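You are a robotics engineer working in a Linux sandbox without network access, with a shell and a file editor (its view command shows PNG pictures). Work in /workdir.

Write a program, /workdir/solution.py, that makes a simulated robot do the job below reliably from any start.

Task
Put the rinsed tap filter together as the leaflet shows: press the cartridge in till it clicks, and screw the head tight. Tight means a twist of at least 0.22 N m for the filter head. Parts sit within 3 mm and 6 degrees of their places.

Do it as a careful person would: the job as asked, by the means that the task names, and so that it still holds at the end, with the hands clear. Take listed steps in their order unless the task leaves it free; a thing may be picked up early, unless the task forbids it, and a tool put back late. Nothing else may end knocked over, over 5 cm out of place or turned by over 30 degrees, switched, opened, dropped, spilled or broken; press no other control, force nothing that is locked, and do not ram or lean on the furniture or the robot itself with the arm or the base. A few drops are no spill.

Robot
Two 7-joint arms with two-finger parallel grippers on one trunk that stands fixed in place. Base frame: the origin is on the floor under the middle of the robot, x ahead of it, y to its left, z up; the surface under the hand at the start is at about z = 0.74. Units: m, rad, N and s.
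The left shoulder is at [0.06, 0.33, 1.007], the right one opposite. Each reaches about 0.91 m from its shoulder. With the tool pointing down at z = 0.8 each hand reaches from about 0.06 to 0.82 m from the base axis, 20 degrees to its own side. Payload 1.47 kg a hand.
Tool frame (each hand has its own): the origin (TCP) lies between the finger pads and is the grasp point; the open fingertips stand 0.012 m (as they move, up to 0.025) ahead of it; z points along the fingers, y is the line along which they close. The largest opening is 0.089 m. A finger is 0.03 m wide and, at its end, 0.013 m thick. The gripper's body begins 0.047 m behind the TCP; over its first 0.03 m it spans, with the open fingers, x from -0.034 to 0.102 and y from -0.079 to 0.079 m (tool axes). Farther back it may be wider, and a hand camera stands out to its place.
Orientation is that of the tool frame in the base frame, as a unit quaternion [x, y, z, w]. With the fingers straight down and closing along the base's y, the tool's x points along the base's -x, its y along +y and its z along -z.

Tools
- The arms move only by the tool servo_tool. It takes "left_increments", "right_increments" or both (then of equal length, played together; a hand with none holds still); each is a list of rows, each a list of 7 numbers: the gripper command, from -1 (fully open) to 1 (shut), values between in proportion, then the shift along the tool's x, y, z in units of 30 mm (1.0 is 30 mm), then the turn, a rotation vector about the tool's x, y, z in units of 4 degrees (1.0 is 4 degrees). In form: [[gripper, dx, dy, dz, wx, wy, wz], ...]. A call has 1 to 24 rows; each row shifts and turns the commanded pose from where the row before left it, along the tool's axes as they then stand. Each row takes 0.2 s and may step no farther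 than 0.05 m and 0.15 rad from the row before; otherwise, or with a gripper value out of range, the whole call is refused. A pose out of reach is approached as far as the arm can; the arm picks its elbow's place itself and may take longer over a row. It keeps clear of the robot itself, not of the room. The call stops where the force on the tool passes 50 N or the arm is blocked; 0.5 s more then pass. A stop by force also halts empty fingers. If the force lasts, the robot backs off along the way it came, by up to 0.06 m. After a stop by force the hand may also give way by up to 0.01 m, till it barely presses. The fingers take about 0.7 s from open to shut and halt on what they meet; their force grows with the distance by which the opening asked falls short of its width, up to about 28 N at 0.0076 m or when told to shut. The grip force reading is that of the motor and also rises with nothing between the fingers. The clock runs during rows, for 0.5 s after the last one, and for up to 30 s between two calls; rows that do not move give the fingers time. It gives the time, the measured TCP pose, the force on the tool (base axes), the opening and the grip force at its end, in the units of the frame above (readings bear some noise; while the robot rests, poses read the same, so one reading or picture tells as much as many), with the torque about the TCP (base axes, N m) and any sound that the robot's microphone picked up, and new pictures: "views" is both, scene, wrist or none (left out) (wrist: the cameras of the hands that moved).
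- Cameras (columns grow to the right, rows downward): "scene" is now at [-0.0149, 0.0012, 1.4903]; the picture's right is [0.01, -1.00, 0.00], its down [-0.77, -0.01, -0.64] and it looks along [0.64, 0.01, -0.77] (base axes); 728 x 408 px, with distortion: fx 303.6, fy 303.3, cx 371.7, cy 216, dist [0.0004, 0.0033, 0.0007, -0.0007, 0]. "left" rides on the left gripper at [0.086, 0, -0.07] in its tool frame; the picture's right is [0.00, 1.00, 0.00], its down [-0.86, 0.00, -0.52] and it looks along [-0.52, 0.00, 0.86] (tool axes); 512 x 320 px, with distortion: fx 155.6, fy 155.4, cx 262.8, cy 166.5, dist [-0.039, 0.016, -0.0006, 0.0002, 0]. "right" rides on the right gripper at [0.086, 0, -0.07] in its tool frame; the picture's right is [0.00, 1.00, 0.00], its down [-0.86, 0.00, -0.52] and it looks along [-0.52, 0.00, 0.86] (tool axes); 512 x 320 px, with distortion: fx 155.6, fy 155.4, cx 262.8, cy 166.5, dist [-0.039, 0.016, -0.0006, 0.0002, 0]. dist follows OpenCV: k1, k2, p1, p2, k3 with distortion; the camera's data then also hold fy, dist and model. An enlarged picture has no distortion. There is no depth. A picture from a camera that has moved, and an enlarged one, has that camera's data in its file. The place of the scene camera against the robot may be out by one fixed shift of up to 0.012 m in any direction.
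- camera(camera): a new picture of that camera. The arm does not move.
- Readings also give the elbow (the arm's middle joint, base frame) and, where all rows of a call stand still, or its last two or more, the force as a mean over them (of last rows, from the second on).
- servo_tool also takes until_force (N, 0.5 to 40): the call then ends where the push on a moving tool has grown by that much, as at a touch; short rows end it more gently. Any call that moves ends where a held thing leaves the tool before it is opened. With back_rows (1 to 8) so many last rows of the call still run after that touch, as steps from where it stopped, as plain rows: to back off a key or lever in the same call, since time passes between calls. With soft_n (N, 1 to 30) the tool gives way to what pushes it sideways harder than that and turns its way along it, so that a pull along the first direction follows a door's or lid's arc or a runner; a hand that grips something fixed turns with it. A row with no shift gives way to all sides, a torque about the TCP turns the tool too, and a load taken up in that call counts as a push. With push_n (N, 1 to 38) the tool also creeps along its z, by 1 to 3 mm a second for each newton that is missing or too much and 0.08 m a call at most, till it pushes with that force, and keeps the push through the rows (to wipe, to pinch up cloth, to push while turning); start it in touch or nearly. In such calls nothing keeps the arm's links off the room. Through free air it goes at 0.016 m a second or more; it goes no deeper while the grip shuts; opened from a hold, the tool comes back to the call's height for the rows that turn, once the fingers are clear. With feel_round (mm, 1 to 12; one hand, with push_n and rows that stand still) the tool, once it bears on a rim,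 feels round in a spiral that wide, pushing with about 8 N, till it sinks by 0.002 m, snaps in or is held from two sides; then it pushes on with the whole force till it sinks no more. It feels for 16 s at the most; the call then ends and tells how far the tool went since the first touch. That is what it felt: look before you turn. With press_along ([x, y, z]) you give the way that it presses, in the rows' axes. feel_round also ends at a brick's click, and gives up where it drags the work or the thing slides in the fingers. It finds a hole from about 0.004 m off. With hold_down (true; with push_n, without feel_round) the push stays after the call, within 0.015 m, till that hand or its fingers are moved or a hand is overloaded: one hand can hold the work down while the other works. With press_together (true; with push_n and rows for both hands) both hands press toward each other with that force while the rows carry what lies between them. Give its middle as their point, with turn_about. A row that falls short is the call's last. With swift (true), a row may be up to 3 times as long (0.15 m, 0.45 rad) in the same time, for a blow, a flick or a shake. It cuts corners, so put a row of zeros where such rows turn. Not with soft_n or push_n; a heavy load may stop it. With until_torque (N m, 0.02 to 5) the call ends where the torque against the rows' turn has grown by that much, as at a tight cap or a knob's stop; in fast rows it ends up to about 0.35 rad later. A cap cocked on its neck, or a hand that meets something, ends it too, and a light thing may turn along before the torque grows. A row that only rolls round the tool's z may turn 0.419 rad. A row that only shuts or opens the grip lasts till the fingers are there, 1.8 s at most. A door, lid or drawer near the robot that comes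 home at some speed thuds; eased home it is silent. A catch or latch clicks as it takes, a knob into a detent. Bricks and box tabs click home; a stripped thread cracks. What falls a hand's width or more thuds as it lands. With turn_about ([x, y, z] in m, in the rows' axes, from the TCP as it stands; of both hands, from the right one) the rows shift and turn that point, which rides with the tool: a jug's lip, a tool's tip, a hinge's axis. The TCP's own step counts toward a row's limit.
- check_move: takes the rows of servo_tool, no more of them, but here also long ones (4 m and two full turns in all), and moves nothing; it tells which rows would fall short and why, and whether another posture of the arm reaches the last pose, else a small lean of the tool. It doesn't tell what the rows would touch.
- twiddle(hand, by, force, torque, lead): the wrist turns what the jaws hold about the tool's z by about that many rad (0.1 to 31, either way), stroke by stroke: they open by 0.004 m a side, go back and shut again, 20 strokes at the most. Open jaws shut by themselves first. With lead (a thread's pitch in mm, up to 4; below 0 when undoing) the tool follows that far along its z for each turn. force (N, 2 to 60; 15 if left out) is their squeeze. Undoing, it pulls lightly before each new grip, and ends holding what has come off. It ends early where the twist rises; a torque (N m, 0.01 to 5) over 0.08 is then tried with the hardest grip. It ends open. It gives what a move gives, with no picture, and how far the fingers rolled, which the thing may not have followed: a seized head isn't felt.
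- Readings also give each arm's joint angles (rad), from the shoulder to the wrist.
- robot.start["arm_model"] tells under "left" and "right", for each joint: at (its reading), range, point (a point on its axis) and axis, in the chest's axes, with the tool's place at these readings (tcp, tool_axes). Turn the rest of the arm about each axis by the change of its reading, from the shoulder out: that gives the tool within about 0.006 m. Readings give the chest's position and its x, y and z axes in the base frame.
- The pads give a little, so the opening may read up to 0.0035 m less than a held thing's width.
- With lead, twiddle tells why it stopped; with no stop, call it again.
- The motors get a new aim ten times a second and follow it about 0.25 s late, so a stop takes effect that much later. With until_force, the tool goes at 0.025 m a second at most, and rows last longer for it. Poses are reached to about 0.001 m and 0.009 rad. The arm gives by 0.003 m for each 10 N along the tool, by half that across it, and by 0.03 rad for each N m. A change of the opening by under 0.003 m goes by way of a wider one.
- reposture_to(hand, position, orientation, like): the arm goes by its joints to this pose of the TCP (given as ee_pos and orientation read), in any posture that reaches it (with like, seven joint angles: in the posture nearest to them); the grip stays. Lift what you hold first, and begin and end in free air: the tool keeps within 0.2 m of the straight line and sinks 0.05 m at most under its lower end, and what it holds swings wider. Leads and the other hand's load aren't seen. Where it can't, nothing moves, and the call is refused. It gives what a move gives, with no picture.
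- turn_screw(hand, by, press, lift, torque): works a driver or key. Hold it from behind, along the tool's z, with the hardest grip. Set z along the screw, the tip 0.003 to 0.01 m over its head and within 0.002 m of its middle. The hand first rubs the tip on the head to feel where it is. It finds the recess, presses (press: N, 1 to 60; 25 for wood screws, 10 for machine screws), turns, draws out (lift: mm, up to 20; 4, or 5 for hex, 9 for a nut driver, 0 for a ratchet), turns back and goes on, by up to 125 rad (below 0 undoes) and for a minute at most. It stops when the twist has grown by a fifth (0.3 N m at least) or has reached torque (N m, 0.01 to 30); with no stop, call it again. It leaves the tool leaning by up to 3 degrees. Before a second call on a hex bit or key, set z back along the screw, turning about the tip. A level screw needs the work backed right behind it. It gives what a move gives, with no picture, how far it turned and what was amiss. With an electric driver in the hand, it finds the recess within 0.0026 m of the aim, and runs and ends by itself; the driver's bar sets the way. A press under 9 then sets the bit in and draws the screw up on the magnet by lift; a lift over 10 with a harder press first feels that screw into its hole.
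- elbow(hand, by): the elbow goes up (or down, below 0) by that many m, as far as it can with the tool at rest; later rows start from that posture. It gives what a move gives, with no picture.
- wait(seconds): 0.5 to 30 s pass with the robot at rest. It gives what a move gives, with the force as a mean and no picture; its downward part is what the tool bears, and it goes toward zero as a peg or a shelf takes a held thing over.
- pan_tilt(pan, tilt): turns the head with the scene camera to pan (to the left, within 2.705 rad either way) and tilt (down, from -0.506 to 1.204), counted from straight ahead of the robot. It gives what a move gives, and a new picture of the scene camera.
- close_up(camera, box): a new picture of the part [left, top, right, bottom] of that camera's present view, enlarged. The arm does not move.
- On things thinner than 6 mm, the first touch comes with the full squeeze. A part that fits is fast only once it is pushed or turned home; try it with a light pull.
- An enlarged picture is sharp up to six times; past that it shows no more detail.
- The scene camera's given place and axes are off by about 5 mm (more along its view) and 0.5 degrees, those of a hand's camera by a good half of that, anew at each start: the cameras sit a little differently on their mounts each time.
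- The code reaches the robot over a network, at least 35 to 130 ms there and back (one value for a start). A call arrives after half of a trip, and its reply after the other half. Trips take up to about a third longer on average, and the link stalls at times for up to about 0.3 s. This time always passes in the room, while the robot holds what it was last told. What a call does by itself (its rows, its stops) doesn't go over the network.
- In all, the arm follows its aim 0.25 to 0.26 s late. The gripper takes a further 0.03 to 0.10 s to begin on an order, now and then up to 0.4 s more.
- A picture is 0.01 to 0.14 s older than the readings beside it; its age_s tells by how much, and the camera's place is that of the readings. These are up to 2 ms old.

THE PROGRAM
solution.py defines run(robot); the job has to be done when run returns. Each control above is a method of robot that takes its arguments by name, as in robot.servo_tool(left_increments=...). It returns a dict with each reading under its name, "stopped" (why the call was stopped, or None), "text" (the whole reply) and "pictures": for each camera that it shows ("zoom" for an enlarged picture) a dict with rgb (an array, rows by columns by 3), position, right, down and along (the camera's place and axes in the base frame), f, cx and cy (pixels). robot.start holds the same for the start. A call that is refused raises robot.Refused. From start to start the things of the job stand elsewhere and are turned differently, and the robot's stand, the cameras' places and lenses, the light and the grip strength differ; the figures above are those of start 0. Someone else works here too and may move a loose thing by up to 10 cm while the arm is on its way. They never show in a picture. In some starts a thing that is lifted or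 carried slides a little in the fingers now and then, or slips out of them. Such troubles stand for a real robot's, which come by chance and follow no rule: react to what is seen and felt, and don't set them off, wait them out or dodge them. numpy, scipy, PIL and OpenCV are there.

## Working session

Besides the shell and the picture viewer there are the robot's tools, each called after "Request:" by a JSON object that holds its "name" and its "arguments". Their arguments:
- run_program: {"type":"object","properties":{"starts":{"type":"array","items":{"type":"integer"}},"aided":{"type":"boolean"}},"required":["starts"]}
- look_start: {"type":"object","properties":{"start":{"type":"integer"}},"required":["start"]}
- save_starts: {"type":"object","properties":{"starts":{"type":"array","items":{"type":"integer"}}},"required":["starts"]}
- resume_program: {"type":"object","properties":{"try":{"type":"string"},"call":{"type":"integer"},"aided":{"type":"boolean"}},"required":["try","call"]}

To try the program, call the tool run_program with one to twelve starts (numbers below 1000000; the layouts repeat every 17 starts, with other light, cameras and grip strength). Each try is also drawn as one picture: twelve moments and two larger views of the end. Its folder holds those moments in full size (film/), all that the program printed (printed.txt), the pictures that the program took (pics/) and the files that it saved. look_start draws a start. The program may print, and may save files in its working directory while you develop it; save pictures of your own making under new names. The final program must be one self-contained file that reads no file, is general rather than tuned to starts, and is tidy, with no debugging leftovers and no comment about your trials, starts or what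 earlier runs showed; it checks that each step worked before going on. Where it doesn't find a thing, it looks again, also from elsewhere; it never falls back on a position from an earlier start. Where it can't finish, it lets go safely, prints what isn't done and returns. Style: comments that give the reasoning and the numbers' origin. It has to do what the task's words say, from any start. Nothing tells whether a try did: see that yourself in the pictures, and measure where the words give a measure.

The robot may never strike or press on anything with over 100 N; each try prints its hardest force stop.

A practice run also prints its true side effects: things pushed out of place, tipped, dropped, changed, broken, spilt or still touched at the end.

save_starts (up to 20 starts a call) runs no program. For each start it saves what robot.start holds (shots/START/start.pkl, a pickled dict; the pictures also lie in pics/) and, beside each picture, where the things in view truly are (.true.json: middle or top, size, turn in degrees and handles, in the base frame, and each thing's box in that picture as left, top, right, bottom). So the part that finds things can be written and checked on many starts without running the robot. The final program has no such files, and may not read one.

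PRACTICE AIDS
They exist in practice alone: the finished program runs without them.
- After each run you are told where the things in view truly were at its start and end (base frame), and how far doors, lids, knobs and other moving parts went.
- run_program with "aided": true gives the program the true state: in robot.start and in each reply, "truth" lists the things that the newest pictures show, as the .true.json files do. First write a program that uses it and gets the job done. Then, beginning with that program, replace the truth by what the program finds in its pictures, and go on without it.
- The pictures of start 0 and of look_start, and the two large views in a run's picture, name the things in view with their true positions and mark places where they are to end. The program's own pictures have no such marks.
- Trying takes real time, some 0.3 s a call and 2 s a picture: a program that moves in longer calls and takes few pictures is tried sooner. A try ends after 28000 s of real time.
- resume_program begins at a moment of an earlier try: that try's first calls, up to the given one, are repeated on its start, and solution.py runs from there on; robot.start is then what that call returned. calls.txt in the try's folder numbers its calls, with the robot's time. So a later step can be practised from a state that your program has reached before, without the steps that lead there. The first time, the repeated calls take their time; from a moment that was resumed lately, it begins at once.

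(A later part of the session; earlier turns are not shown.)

View /workdir/runs/057_start2002/film.png

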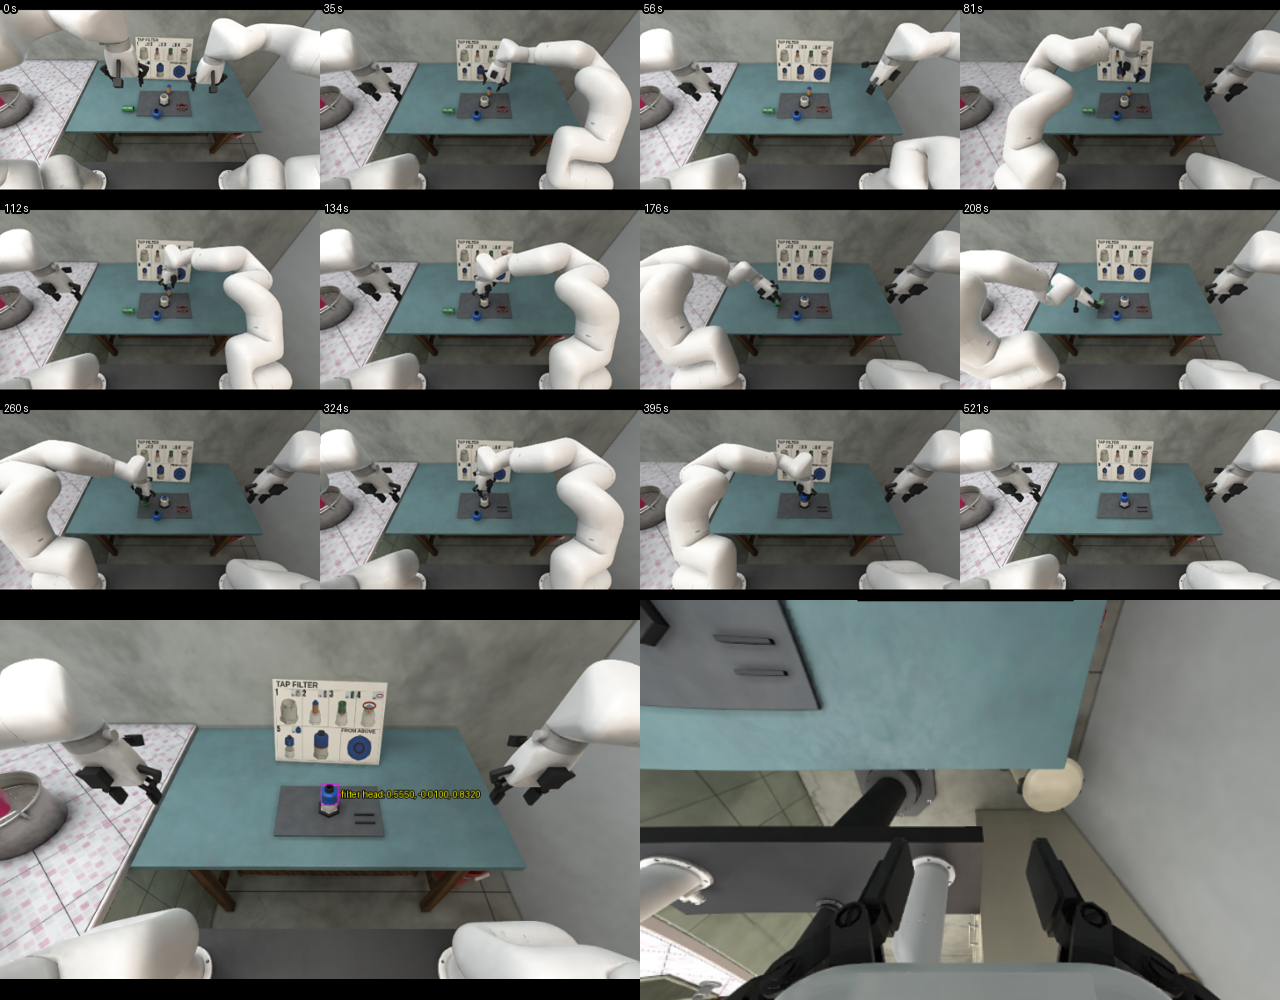

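Request:
{"name": "run_program", "arguments": {"starts": [3001,3002,3003,3004,3005,3006,3007,3008,3009,3010,3011,3012]}}

```text
start 3001: the program ran to its end; ended at 467 s after 236 calls; force stops 0; side effects: none; picture: runs/059_start3001/film.png
truly, at the start (base frame, m): mesh sleeve middle [0.717, 0.062, 0.759], turned -85.0 degrees; sealing ring middle [0.51, -0.18, 0.76], turned -90.0 degrees; filter cartridge middle [0.619, -0.092, 0.791], turned 13.0 degrees; filter head middle [0.468, -0.079, 0.778], turned -158.0 degrees; filter bowl middle [0.555, -0.06, 0.782], turned -90.0 degrees; steel plate middle [0.555, -0.06, 0.751], turned -90.0 degrees
truly, at the end (base frame, m): mesh sleeve middle [0.555, -0.06, 0.792], turned -122.0 degrees; sealing ring middle [0.555, -0.06, 0.802], turned -171.0 degrees; filter cartridge middle [0.555, -0.06, 0.798], turned 34.0 degrees; filter head middle [0.555, -0.06, 0.832], turned 47.0 degrees
The cartridge has clicked in.
The head bears a twist of 0.62 N m.
The filter is together, with the cartridge pressed home and the head tight.

start 3002: the program ran to its end; ended at 460 s after 231 calls; force stops 0; side effects: none; picture: runs/059_start3002/film.png
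truly, at the start (base frame, m): mesh sleeve middle [0.717, -0.044, 0.759], turned -88.0 degrees; sealing ring middle [0.51, -0.03, 0.76], turned -90.0 degrees; filter cartridge middle [0.429, -0.029, 0.781], turned 73.0 degrees; filter head middle [0.45, 0.195, 0.778], turned -83.0 degrees; filter bowl middle [0.555, 0.09, 0.782], turned -90.0 degrees; steel plate middle [0.555, 0.09, 0.751], turned -90.0 degrees; tap filter leaflet middle [0.885, 0.18, 0.873], turned -85.0 degrees
truly, at the end (base frame, m): mesh sleeve middle [0.554, 0.09, 0.792], turned 157.0 degrees; sealing ring middle [0.554, 0.09, 0.802], turned -35.0 degrees; filter cartridge middle [0.555, 0.09, 0.798], turned 73.0 degrees; filter head middle [0.555, 0.09, 0.832], turned -88.0 degrees
The cartridge has clicked in.
The head bears a twist of 0.51 N m.
The filter is together, with the cartridge pressed home and the head tight.

start 3003: the program ran to its end; ended at 424 s after 212 calls; force stops 0; side effects: none; picture: runs/059_start3003/film.png
truly, at the start (base frame, m): mesh sleeve middle [0.699, -0.095, 0.786], turned -136.0 degrees; sealing ring middle [0.56, -0.18, 0.76], turned -90.0 degrees; filter cartridge middle [0.516, -0.009, 0.791], turned -127.0 degrees; filter head middle [0.631, 0.04, 0.778], turned 125.0 degrees; filter bowl middle [0.605, -0.06, 0.782], turned -90.0 degrees; steel plate middle [0.605, -0.06, 0.751], turned -90.0 degrees
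truly, at the end (base frame, m): mesh sleeve middle [0.605, -0.06, 0.792], turned -127.0 degrees; sealing ring middle [0.605, -0.06, 0.802], turned -83.0 degrees; filter cartridge middle [0.605, -0.06, 0.798], turned -141.0 degrees; filter head middle [0.605, -0.06, 0.832], turned 138.0 degrees
The cartridge has clicked in.
The head bears a twist of 0.31 N m.
The filter is together, with the cartridge pressed home and the head tight.

start 3004: the program ran to its end; ended at 542 s after 282 calls; force stops 0; side effects: none; picture: runs/059_start3004/film.png
truly, at the start (base frame, m): mesh sleeve middle [0.447, 0.092, 0.759], turned -93.0 degrees; sealing ring middle [0.56, -0.08, 0.76], turned -90.0 degrees; filter cartridge middle [0.711, 0.049, 0.791], turned -140.0 degrees; filter head middle [0.574, 0.202, 0.778], turned 81.0 degrees; filter bowl middle [0.605, 0.04, 0.782], turned -90.0 degrees; steel plate middle [0.605, 0.04, 0.751], turned -90.0 degrees
truly, at the end (base frame, m): mesh sleeve middle [0.605, 0.04, 0.792], turned 59.0 degrees; sealing ring middle [0.605, 0.04, 0.802], turned -60.0 degrees; filter cartridge middle [0.605, 0.04, 0.798], turned -148.0 degrees; filter head middle [0.605, 0.04, 0.832], turned 50.0 degrees
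The cartridge has clicked in.
Trying again: the sleeve caught on its way in.
The head bears a twist of 0.31 N m.
The filter is together, with the cartridge pressed home and the head tight.

start 3005: the program ran to its end; ended at 450 s after 216 calls; force stops 0; side effects: none; picture: runs/059_start3005/film.png
truly, at the start (base frame, m): mesh sleeve middle [0.495, 0.23, 0.759], turned 178.0 degrees; sealing ring middle [0.51, -0.13, 0.76], turned -90.0 degrees; filter cartridge middle [0.642, -0.043, 0.791], turned -84.0 degrees; filter head middle [0.448, 0.039, 0.778], turned 31.0 degrees; filter bowl middle [0.555, -0.01, 0.782], turned -90.0 degrees; steel plate middle [0.555, -0.01, 0.751], turned -90.0 degrees
truly, at the end (base frame, m): mesh sleeve middle [0.555, -0.009, 0.792], turned 3.0 degrees; sealing ring middle [0.554, -0.01, 0.802], turned -99.0 degrees; filter cartridge middle [0.555, -0.01, 0.798], turned -85.0 degrees; filter head middle [0.555, -0.01, 0.832], turned 43.0 degrees
The cartridge has clicked in.
The head bears a twist of 0.37 N m.
The filter is together, with the cartridge pressed home and the head tight.

start 3006: the program ran to its end; ended at 530 s after 279 calls; force stops 0; side effects: none; picture: runs/059_start3006/film.png
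truly, at the start (base frame, m): mesh sleeve middle [0.689, 0.096, 0.786], turned -115.0 degrees; sealing ring middle [0.56, -0.13, 0.76], turned -90.0 degrees; filter cartridge middle [0.733, -0.02, 0.781], turned 160.0 degrees; filter head middle [0.675, -0.178, 0.778], turned -77.0 degrees; filter bowl middle [0.605, -0.01, 0.782], turned -90.0 degrees; steel plate middle [0.605, -0.01, 0.751], turned -90.0 degrees
truly, at the end (base frame, m): mesh sleeve middle [0.604, -0.01, 0.792], turned -138.0 degrees; sealing ring middle [0.605, -0.009, 0.802], turned -46.0 degrees; filter cartridge middle [0.605, -0.01, 0.798], turned 179.0 degrees; filter head middle [0.605, -0.01, 0.832], turned -85.0 degrees
The cartridge has clicked in.
Trying again: the sleeve caught on its way in.
The head bears a twist of 0.46 N m.
The filter is together, with the cartridge pressed home and the head tight.

start 3007: the program ran to its end; ended at 475 s after 237 calls; force stops 0; side effects: none; picture: runs/059_start3007/film.png
truly, at the start (base frame, m): mesh sleeve middle [0.384, -0.158, 0.759], turned -88.0 degrees; sealing ring middle [0.51, -0.23, 0.76], turned -90.0 degrees; filter cartridge middle [0.663, -0.024, 0.791], turned -60.0 degrees; filter head middle [0.558, 0.017, 0.778], turned -56.0 degrees; filter bowl middle [0.555, -0.11, 0.782], turned -90.0 degrees; steel plate middle [0.555, -0.11, 0.751], turned -90.0 degrees; tap filter leaflet middle [0.873, -0.047, 0.873], turned -87.0 degrees
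truly, at the end (base frame, m): mesh sleeve middle [0.555, -0.111, 0.792], turned -149.0 degrees; sealing ring middle [0.555, -0.11, 0.802], turned -82.0 degrees; filter cartridge middle [0.555, -0.11, 0.798], turned -62.0 degrees; filter head middle [0.555, -0.11, 0.832], turned -71.0 degrees; filter bowl middle [0.555, -0.11, 0.782], turned -92.0 degrees
The cartridge has clicked in.
Trying again: the fingers missed the sleeve.
The head bears a twist of 0.47 N m.
The filter is together, with the cartridge pressed home and the head tight.

start 3008: the program ran to its end; ended at 569 s after 298 calls; force stops 0; side effects: none; picture: runs/059_start3008/film.png
truly, at the start (base frame, m): mesh sleeve middle [0.571, 0.183, 0.759], turned 1.0 degrees; sealing ring middle [0.61, -0.18, 0.76], turned -90.0 degrees; filter cartridge middle [0.67, 0.007, 0.791], turned 81.0 degrees; filter head middle [0.806, -0.052, 0.768], turned 46.0 degrees; filter bowl middle [0.655, -0.06, 0.782], turned -90.0 degrees; steel plate middle [0.655, -0.06, 0.751], turned -90.0 degrees
truly, at the end (base frame, m): mesh sleeve middle [0.655, -0.061, 0.792], turned -165.0 degrees; sealing ring middle [0.656, -0.061, 0.802], turned 19.0 degrees; filter cartridge middle [0.655, -0.06, 0.798], turned 23.0 degrees; filter head middle [0.655, -0.06, 0.832], turned 74.0 degrees
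The cartridge has clicked in.
Trying again: the ring caught on its way in.
The head bears a twist of 0.45 N m.
The filter is together, with the cartridge pressed home and the head tight.

start 3009: the program ran to its end; ended at 623 s after 321 calls; force stops 0; side effects: none; picture: runs/059_start3009/film.png
truly, at the start (base frame, m): mesh sleeve middle [0.702, -0.074, 0.759], turned -92.0 degrees; sealing ring middle [0.51, -0.18, 0.76], turned -90.0 degrees; filter cartridge middle [0.526, 0.173, 0.755], turned -1.0 degrees; filter head middle [0.642, -0.208, 0.778], turned 6.0 degrees; filter bowl middle [0.555, -0.06, 0.782], turned -90.0 degrees; steel plate middle [0.555, -0.06, 0.751], turned -90.0 degrees
truly, at the end (base frame, m): mesh sleeve middle [0.555, -0.06, 0.792], turned -147.0 degrees; sealing ring middle [0.555, -0.061, 0.802], turned -79.0 degrees; filter cartridge middle [0.555, -0.06, 0.798], turned 58.0 degrees; filter head middle [0.555, -0.06, 0.832], turned 10.0 degrees
The cartridge has clicked in.
The head bears a twist of 0.35 N m.
The filter is together, with the cartridge pressed home and the head tight.

start 3010: the program ran to its end; ended at 496 s after 241 calls; force stops 0; side effects: none; picture: runs/059_start3010/film.png
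truly, at the start (base frame, m): mesh sleeve middle [0.599, 0.181, 0.759], turned -179.0 degrees; sealing ring middle [0.61, -0.18, 0.76], turned -90.0 degrees; filter cartridge middle [0.519, -0.17, 0.781], turned 2.0 degrees; filter head middle [0.524, 0.041, 0.774], turned 141.0 degrees; filter bowl middle [0.655, -0.06, 0.782], turned -90.0 degrees; steel plate middle [0.655, -0.06, 0.751], turned -90.0 degrees
truly, at the end (base frame, m): mesh sleeve middle [0.654, -0.06, 0.792], turned 39.0 degrees; sealing ring middle [0.655, -0.061, 0.802], turned -100.0 degrees; filter cartridge middle [0.655, -0.06, 0.798], turned 8.0 degrees; filter head middle [0.655, -0.06, 0.832], turned 94.0 degrees
The cartridge has clicked in.
Trying again: the sleeve is not where it was.
The head bears a twist of 0.31 N m.
The filter is together, with the cartridge pressed home and the head tight.

start 3011: the program ran to its end; ended at 522 s after 254 calls; force stops 0; side effects: none; picture: runs/059_start3011/film.png
truly, at the start (base frame, m): mesh sleeve middle [0.567, 0.072, 0.786], turned 73.0 degrees; sealing ring middle [0.56, -0.13, 0.76], turned -90.0 degrees; filter cartridge middle [0.76, -0.051, 0.755], turned -91.0 degrees; filter head middle [0.469, -0.011, 0.773], turned 66.0 degrees; filter bowl middle [0.605, -0.01, 0.782], turned -90.0 degrees; steel plate middle [0.605, -0.01, 0.751], turned -90.0 degrees
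truly, at the end (base frame, m): mesh sleeve middle [0.605, -0.009, 0.792], turned 93.0 degrees; sealing ring middle [0.605, -0.01, 0.802], turned -89.0 degrees; filter cartridge middle [0.605, -0.01, 0.798], turned 119.0 degrees; filter head middle [0.605, -0.01, 0.832], turned 26.0 degrees
The cartridge has clicked in.
The head bears a twist of 0.44 N m.
The filter is together, with the cartridge pressed home and the head tight.

start 3012: the program ran to its end; ended at 413 s after 198 calls; force stops 0; side effects: none; picture: runs/059_start3012/film.png
truly, at the start (base frame, m): mesh sleeve middle [0.462, 0.182, 0.786], turned 161.0 degrees; sealing ring middle [0.51, -0.08, 0.76], turned -90.0 degrees; filter cartridge middle [0.661, 0.01, 0.791], turned 138.0 degrees; filter head middle [0.416, -0.039, 0.768], turned -60.0 degrees; filter bowl middle [0.555, 0.04, 0.782], turned -90.0 degrees; steel plate middle [0.555, 0.04, 0.751], turned -90.0 degrees
truly, at the end (base frame, m): mesh sleeve middle [0.555, 0.04, 0.792], turned 149.0 degrees; sealing ring middle [0.554, 0.04, 0.802], turned -48.0 degrees; filter cartridge middle [0.555, 0.041, 0.798], turned 134.0 degrees; filter head middle [0.555, 0.041, 0.832], turned -67.0 degrees
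The cartridge has clicked in.
The head bears a twist of 0.39 N m.
The filter is together, with the cartridge pressed home and the head tight.
```

Request:
{"name": "run_program", "arguments": {"starts": [3013,3014,3015,3016,3017,41001,52002,63003,74004,85005,96006,907007]}}

```text
start 3013: the program ran to its end; ended at 441 s after 217 calls; force stops 0; side effects: none; picture: runs/060_start3013/film.png
truly, at the start (base frame, m): mesh sleeve middle [0.364, 0.027, 0.776], turned 28.0 degrees; sealing ring middle [0.46, -0.18, 0.76], turned -90.0 degrees; filter cartridge middle [0.578, -0.255, 0.781], turned 66.0 degrees; filter head middle [0.366, -0.205, 0.773], turned -61.0 degrees; filter bowl middle [0.505, -0.06, 0.782], turned -90.0 degrees; steel plate middle [0.505, -0.06, 0.751], turned -90.0 degrees
truly, at the end (base frame, m): mesh sleeve middle [0.505, -0.06, 0.792], turned 23.0 degrees; sealing ring middle [0.505, -0.06, 0.802], turned -82.0 degrees; filter cartridge middle [0.505, -0.06, 0.798], turned 82.0 degrees; filter head middle [0.505, -0.06, 0.832], turned -51.0 degrees
The cartridge has clicked in.
The head bears a twist of 0.48 N m.
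The filter is together, with the cartridge pressed home and the head tight.

start 3014: the program ran to its end; ended at 510 s after 246 calls; force stops 0; side effects: none; picture: runs/060_start3014/film.png
truly, at the start (base frame, m): mesh sleeve middle [0.642, 0.224, 0.759], turned 177.0 degrees; sealing ring middle [0.51, -0.13, 0.76], turned -90.0 degrees; filter cartridge middle [0.511, -0.246, 0.755], turned -2.0 degrees; filter head middle [0.689, -0.186, 0.773], turned 32.0 degrees; filter bowl middle [0.555, -0.01, 0.782], turned -90.0 degrees; steel plate middle [0.555, -0.01, 0.751], turned -90.0 degrees
truly, at the end (base frame, m): mesh sleeve middle [0.555, -0.01, 0.792], turned -69.0 degrees; sealing ring middle [0.555, -0.01, 0.802], turned -45.0 degrees; filter cartridge middle [0.555, -0.01, 0.798], turned -30.0 degrees; filter head middle [0.555, -0.01, 0.832], turned -84.0 degrees
The cartridge has clicked in.
The head bears a twist of 0.44 N m.
The filter is together, with the cartridge pressed home and the head tight.

start 3015: the program ran to its end; ended at 545 s after 275 calls; force stops 0; side effects: none; picture: runs/060_start3015/film.png
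truly, at the start (base frame, m): mesh sleeve middle [0.44, -0.1, 0.759], turned 95.0 degrees; sealing ring middle [0.56, -0.13, 0.76], turned -90.0 degrees; filter cartridge middle [0.605, 0.138, 0.791], turned 91.0 degrees; filter head middle [0.753, 0.083, 0.768], turned 169.0 degrees; filter bowl middle [0.605, -0.01, 0.782], turned -90.0 degrees; steel plate middle [0.605, -0.01, 0.751], turned -90.0 degrees
truly, at the end (base frame, m): mesh sleeve middle [0.605, -0.01, 0.792], turned -30.0 degrees; sealing ring middle [0.604, -0.01, 0.802], turned -161.0 degrees; filter cartridge middle [0.605, -0.011, 0.798], turned 70.0 degrees; filter head middle [0.605, -0.011, 0.832], turned 108.0 degrees
The cartridge has clicked in.
The head bears a twist of 0.49 N m.
The filter is together, with the cartridge pressed home and the head tight.

start 3016: the program ran to its end; ended at 472 s after 232 calls; force stops 0; side effects: none; picture: runs/060_start3016/film.png
truly, at the start (base frame, m): mesh sleeve middle [0.42, -0.106, 0.776], turned -42.0 degrees; sealing ring middle [0.51, -0.18, 0.76], turned -90.0 degrees; filter cartridge middle [0.651, -0.057, 0.791], turned 34.0 degrees; filter head middle [0.488, 0.044, 0.778], turned 68.0 degrees; filter bowl middle [0.555, -0.06, 0.782], turned -90.0 degrees; steel plate middle [0.555, -0.06, 0.751], turned -90.0 degrees
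truly, at the end (base frame, m): mesh sleeve middle [0.556, -0.061, 0.793], turned -47.0 degrees; sealing ring middle [0.556, -0.06, 0.803], turned -98.0 degrees; filter cartridge middle [0.555, -0.06, 0.799], turned 26.0 degrees; filter head middle [0.555, -0.06, 0.833], turned 39.0 degrees
Trying again: the cartridge slipped out of the fingers.
The cartridge has clicked in.
Trying again: the fingers missed the sleeve.
The head bears a twist of 0.46 N m.
The filter is together, with the cartridge pressed home and the head tight.

start 3017: the program ran to its end; ended at 457 s after 231 calls; force stops 0; side effects: none; picture: runs/060_start3017/film.png
truly, at the start (base frame, m): mesh sleeve middle [0.703, 0.104, 0.786], turned 164.0 degrees; sealing ring middle [0.56, -0.03, 0.76], turned -90.0 degrees; filter cartridge middle [0.553, -0.119, 0.781], turned 12.0 degrees; filter head middle [0.69, 0.033, 0.778], turned 86.0 degrees; filter bowl middle [0.605, 0.09, 0.782], turned -90.0 degrees; steel plate middle [0.605, 0.09, 0.751], turned -90.0 degrees
truly, at the end (base frame, m): mesh sleeve middle [0.605, 0.091, 0.792], turned -157.0 degrees; sealing ring middle [0.606, 0.091, 0.802], turned -141.0 degrees; filter cartridge middle [0.605, 0.09, 0.798], turned 20.0 degrees; filter head middle [0.605, 0.09, 0.832], turned 75.0 degrees
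The cartridge has clicked in.
The head bears a twist of 0.46 N m.
The filter is together, with the cartridge pressed home and the head tight.

start 41001: the program ran to its end; ended at 491 s after 241 calls; force stops 0; side effects: none; picture: runs/060_start41001/film.png
truly, at the start (base frame, m): mesh sleeve middle [0.689, 0.096, 0.786], turned -115.0 degrees; sealing ring middle [0.56, -0.13, 0.76], turned -90.0 degrees; filter cartridge middle [0.733, -0.02, 0.781], turned 160.0 degrees; filter head middle [0.675, -0.178, 0.778], turned -77.0 degrees; filter bowl middle [0.605, -0.01, 0.782], turned -90.0 degrees; steel plate middle [0.605, -0.01, 0.751], turned -90.0 degrees
truly, at the end (base frame, m): mesh sleeve middle [0.605, -0.01, 0.792], turned -136.0 degrees; sealing ring middle [0.605, -0.01, 0.802], turned -101.0 degrees; filter cartridge middle [0.605, -0.01, 0.798], turned -176.0 degrees; filter head middle [0.605, -0.01, 0.832], turned -68.0 degrees
Trying again: the cartridge slipped out of the fingers.
The cartridge has clicked in.
The head bears a twist of 0.40 N m.
The filter is together, with the cartridge pressed home and the head tight.

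start 52002: the program ran to its end; ended at 581 s after 303 calls; force stops 0; side effects: none; picture: runs/060_start52002/film.png
truly, at the start (base frame, m): mesh sleeve middle [0.571, 0.183, 0.759], turned 1.0 degrees; sealing ring middle [0.61, -0.18, 0.76], turned -90.0 degrees; filter cartridge middle [0.67, 0.007, 0.791], turned 81.0 degrees; filter head middle [0.806, -0.052, 0.768], turned 46.0 degrees; filter bowl middle [0.655, -0.06, 0.782], turned -90.0 degrees; steel plate middle [0.655, -0.06, 0.751], turned -90.0 degrees
truly, at the end (base frame, m): mesh sleeve middle [0.655, -0.059, 0.792], turned -168.0 degrees; sealing ring middle [0.655, -0.06, 0.802], turned -74.0 degrees; filter cartridge middle [0.655, -0.06, 0.798], turned 42.0 degrees; filter head middle [0.655, -0.06, 0.832], turned 68.0 degrees
The cartridge has clicked in.
The head bears a twist of 0.73 N m.
The filter is together, with the cartridge pressed home and the head tight.

start 63003: the program ran to its end; ended at 474 s after 221 calls; force stops 0; side effects: none; picture: runs/060_start63003/film.png
truly, at the start (base frame, m): mesh sleeve middle [0.599, 0.181, 0.759], turned -179.0 degrees; sealing ring middle [0.61, -0.18, 0.76], turned -90.0 degrees; filter cartridge middle [0.519, -0.17, 0.781], turned 2.0 degrees; filter head middle [0.524, 0.041, 0.774], turned 141.0 degrees; filter bowl middle [0.655, -0.06, 0.782], turned -90.0 degrees; steel plate middle [0.655, -0.06, 0.751], turned -90.0 degrees
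truly, at the end (base frame, m): mesh sleeve middle [0.654, -0.059, 0.792], turned -69.0 degrees; sealing ring middle [0.655, -0.061, 0.802], turned -45.0 degrees; filter cartridge middle [0.655, -0.06, 0.798], turned 10.0 degrees; filter head middle [0.655, -0.059, 0.832], turned 122.0 degrees
The cartridge has clicked in.
The head bears a twist of 0.44 N m.
The filter is together, with the cartridge pressed home and the head tight.

start 74004: the program ran to its end; ended at 436 s after 219 calls; force stops 0; side effects: none; picture: runs/060_start74004/film.png
truly, at the start (base frame, m): mesh sleeve middle [0.462, 0.182, 0.786], turned 161.0 degrees; sealing ring middle [0.51, -0.08, 0.76], turned -90.0 degrees; filter cartridge middle [0.661, 0.01, 0.791], turned 138.0 degrees; filter head middle [0.416, -0.039, 0.768], turned -60.0 degrees; filter bowl middle [0.555, 0.04, 0.782], turned -90.0 degrees; steel plate middle [0.555, 0.04, 0.751], turned -90.0 degrees
truly, at the end (base frame, m): mesh sleeve middle [0.555, 0.039, 0.792], turned 148.0 degrees; sealing ring middle [0.555, 0.04, 0.802], turned -64.0 degrees; filter cartridge middle [0.555, 0.04, 0.798], turned 141.0 degrees; filter head middle [0.555, 0.04, 0.832], turned -83.0 degrees
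The cartridge has clicked in.
The head bears a twist of 0.42 N m.
The filter is together, with the cartridge pressed home and the head tight.

start 85005: the program ran to its end; ended at 708 s after 333 calls; force stops 0; side effects: none; picture: runs/060_start85005/film.png
truly, at the start (base frame, m): mesh sleeve middle [0.642, 0.224, 0.759], turned 177.0 degrees; sealing ring middle [0.51, -0.13, 0.76], turned -90.0 degrees; filter cartridge middle [0.511, -0.246, 0.755], turned -2.0 degrees; filter head middle [0.689, -0.186, 0.773], turned 32.0 degrees; filter bowl middle [0.555, -0.01, 0.782], turned -90.0 degrees; steel plate middle [0.555, -0.01, 0.751], turned -90.0 degrees
truly, at the end (base frame, m): mesh sleeve middle [0.555, -0.01, 0.792], turned 99.0 degrees; sealing ring middle [0.554, -0.01, 0.802], turned -92.0 degrees; filter cartridge middle [0.555, -0.01, 0.798], turned 105.0 degrees; filter head middle [0.555, -0.01, 0.832], turned 64.0 degrees
The cartridge has clicked in.
Trying again: the sleeve slipped out of the fingers.
Trying again: the sleeve slipped out of the fingers.
The head bears a twist of 0.46 N m.
The filter is together, with the cartridge pressed home and the head tight.

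start 96006: the program ran to its end; ended at 445 s after 213 calls; force stops 0; side effects: none; picture: runs/060_start96006/film.png
truly, at the start (base frame, m): mesh sleeve middle [0.42, -0.106, 0.776], turned -42.0 degrees; sealing ring middle [0.51, -0.18, 0.76], turned -90.0 degrees; filter cartridge middle [0.651, -0.057, 0.791], turned 34.0 degrees; filter head middle [0.488, 0.044, 0.778], turned 68.0 degrees; filter bowl middle [0.555, -0.06, 0.782], turned -90.0 degrees; steel plate middle [0.555, -0.06, 0.751], turned -90.0 degrees
truly, at the end (base frame, m): mesh sleeve middle [0.555, -0.06, 0.792], turned -52.0 degrees; sealing ring middle [0.554, -0.061, 0.802], turned -54.0 degrees; filter cartridge middle [0.555, -0.06, 0.798], turned 41.0 degrees; filter head middle [0.555, -0.06, 0.832], turned 38.0 degrees
The cartridge has clicked in.
The head bears a twist of 0.65 N m.
The filter is together, with the cartridge pressed home and the head tight.

start 907007: the program ran to its end; ended at 500 s after 238 calls; force stops 0; side effects: none; picture: runs/060_start907007/film.png
truly, at the start (base frame, m): mesh sleeve middle [0.44, -0.1, 0.759], turned 95.0 degrees; sealing ring middle [0.56, -0.13, 0.76], turned -90.0 degrees; filter cartridge middle [0.605, 0.138, 0.791], turned 91.0 degrees; filter head middle [0.753, 0.083, 0.768], turned 169.0 degrees; filter bowl middle [0.605, -0.01, 0.782], turned -90.0 degrees; steel plate middle [0.605, -0.01, 0.751], turned -90.0 degrees
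truly, at the end (base frame, m): mesh sleeve middle [0.605, -0.011, 0.792], turned -170.0 degrees; sealing ring middle [0.605, -0.011, 0.802], turned -93.0 degrees; filter cartridge middle [0.605, -0.01, 0.798], turned 91.0 degrees; filter head middle [0.605, -0.01, 0.832], turned 148.0 degrees
The cartridge has clicked in.
The head bears a twist of 0.69 N m.
The filter is together, with the cartridge pressed home and the head tight.
```

View /workdir/runs/060_start3016/film.png

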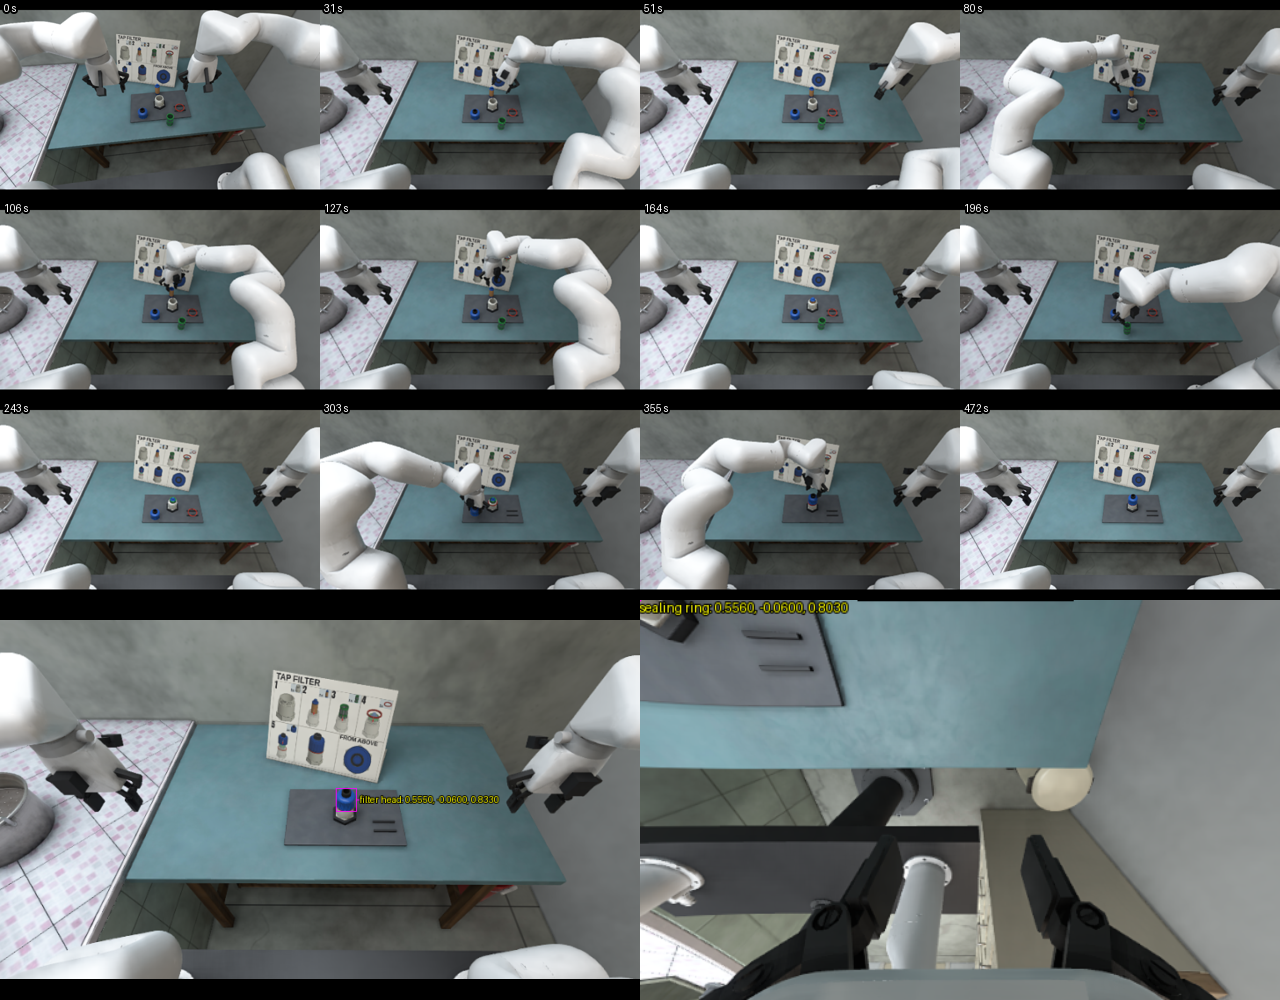

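```bash
cd /workdir && md5sum solution.py final_v2.py && tail -5 solution.py && for d in runs/05[789]_start* runs/060_start*; do grep -h "Trying" $d/printed.txt | sed "s|^|$(basename $d) |"; done; echo; echo "tries with a slip:"; grep -l "slipped" runs/05[789]_start*/printed.txt runs/060_start*/printed.txt | wc -l; echo "tries with a catch:"; grep -l "caught" runs/05[789]_start*/printed.txt runs/060_start*/printed.txt | wc -l; grep -h "twist" runs/05[789]_start*/printed.txt runs/060_start*/printed.txt | awk '{print $7}' | sort -n | sed -n '1p;$p'; grep -l "clicked in" runs/05[789]_start*/printed.txt runs/060_start*/printed.txt | wc -l; ls runs/060_start3016 runs/060_start3016/pics | tail -30
```

```text
cbc59ce627a0e1a376d1347f2665a0bd  solution.py
cbc59ce627a0e1a376d1347f2665a0bd  final_v2.py
                self.persist(self.withdraw, arm)


def run(robot):
    Job(robot).run()
057_start2001 Trying again: the cartridge slipped out of the fingers.
057_start2002 Trying again: the sleeve slipped out of the fingers.
057_start2002 Trying again: the sleeve met something on its way down.
057_start2008 Trying again: the sleeve caught on its way in.
058_start2013 Trying again: the cartridge slipped out of the fingers.
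058_start2013 Trying again: the cartridge slipped out of the fingers.
058_start2013 Trying again: the ring caught on its way in.
058_start2014 Trying again: the sleeve caught on its way in.
058_start2014 Trying again: the sleeve caught on its way in.
058_start2016 Trying again: the ring caught on its way in.
058_start2017 Trying again: the ring slipped out of the fingers.
059_start3004 Trying again: the sleeve caught on its way in.
059_start3006 Trying again: the sleeve caught on its way in.
059_start3007 Trying again: the fingers missed the sleeve.
059_start3008 Trying again: the ring caught on its way in.
059_start3010 Trying again: the sleeve is not where it was.
060_start3016 Trying again: the cartridge slipped out of the fingers.
060_start3016 Trying again: the fingers missed the sleeve.
060_start41001 Trying again: the cartridge slipped out of the fingers.
060_start85005 Trying again: the sleeve slipped out of the fingers.
060_start85005 Trying again: the sleeve slipped out of the fingers.

tries with a slip:
7
tries with a catch:
7
0.31
0.73
41
135_zoom.json
135_zoom.png
161_zoom.json
161_zoom.png
164_zoom.json
164_zoom.png
166_zoom.json
166_zoom.png
171_zoom.json
171_zoom.png
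184_zoom.json
184_zoom.png
195_zoom.json
195_zoom.png
198_zoom.json
198_zoom.png
201_zoom.json
201_zoom.png
205_zoom.json
205_zoom.png
215_zoom.json
215_zoom.png
236_zoom.json
236_zoom.png
239_zoom.json
239_zoom.png
265_zoom.json
265_zoom.png
268_zoom.json
268_zoom.png
```

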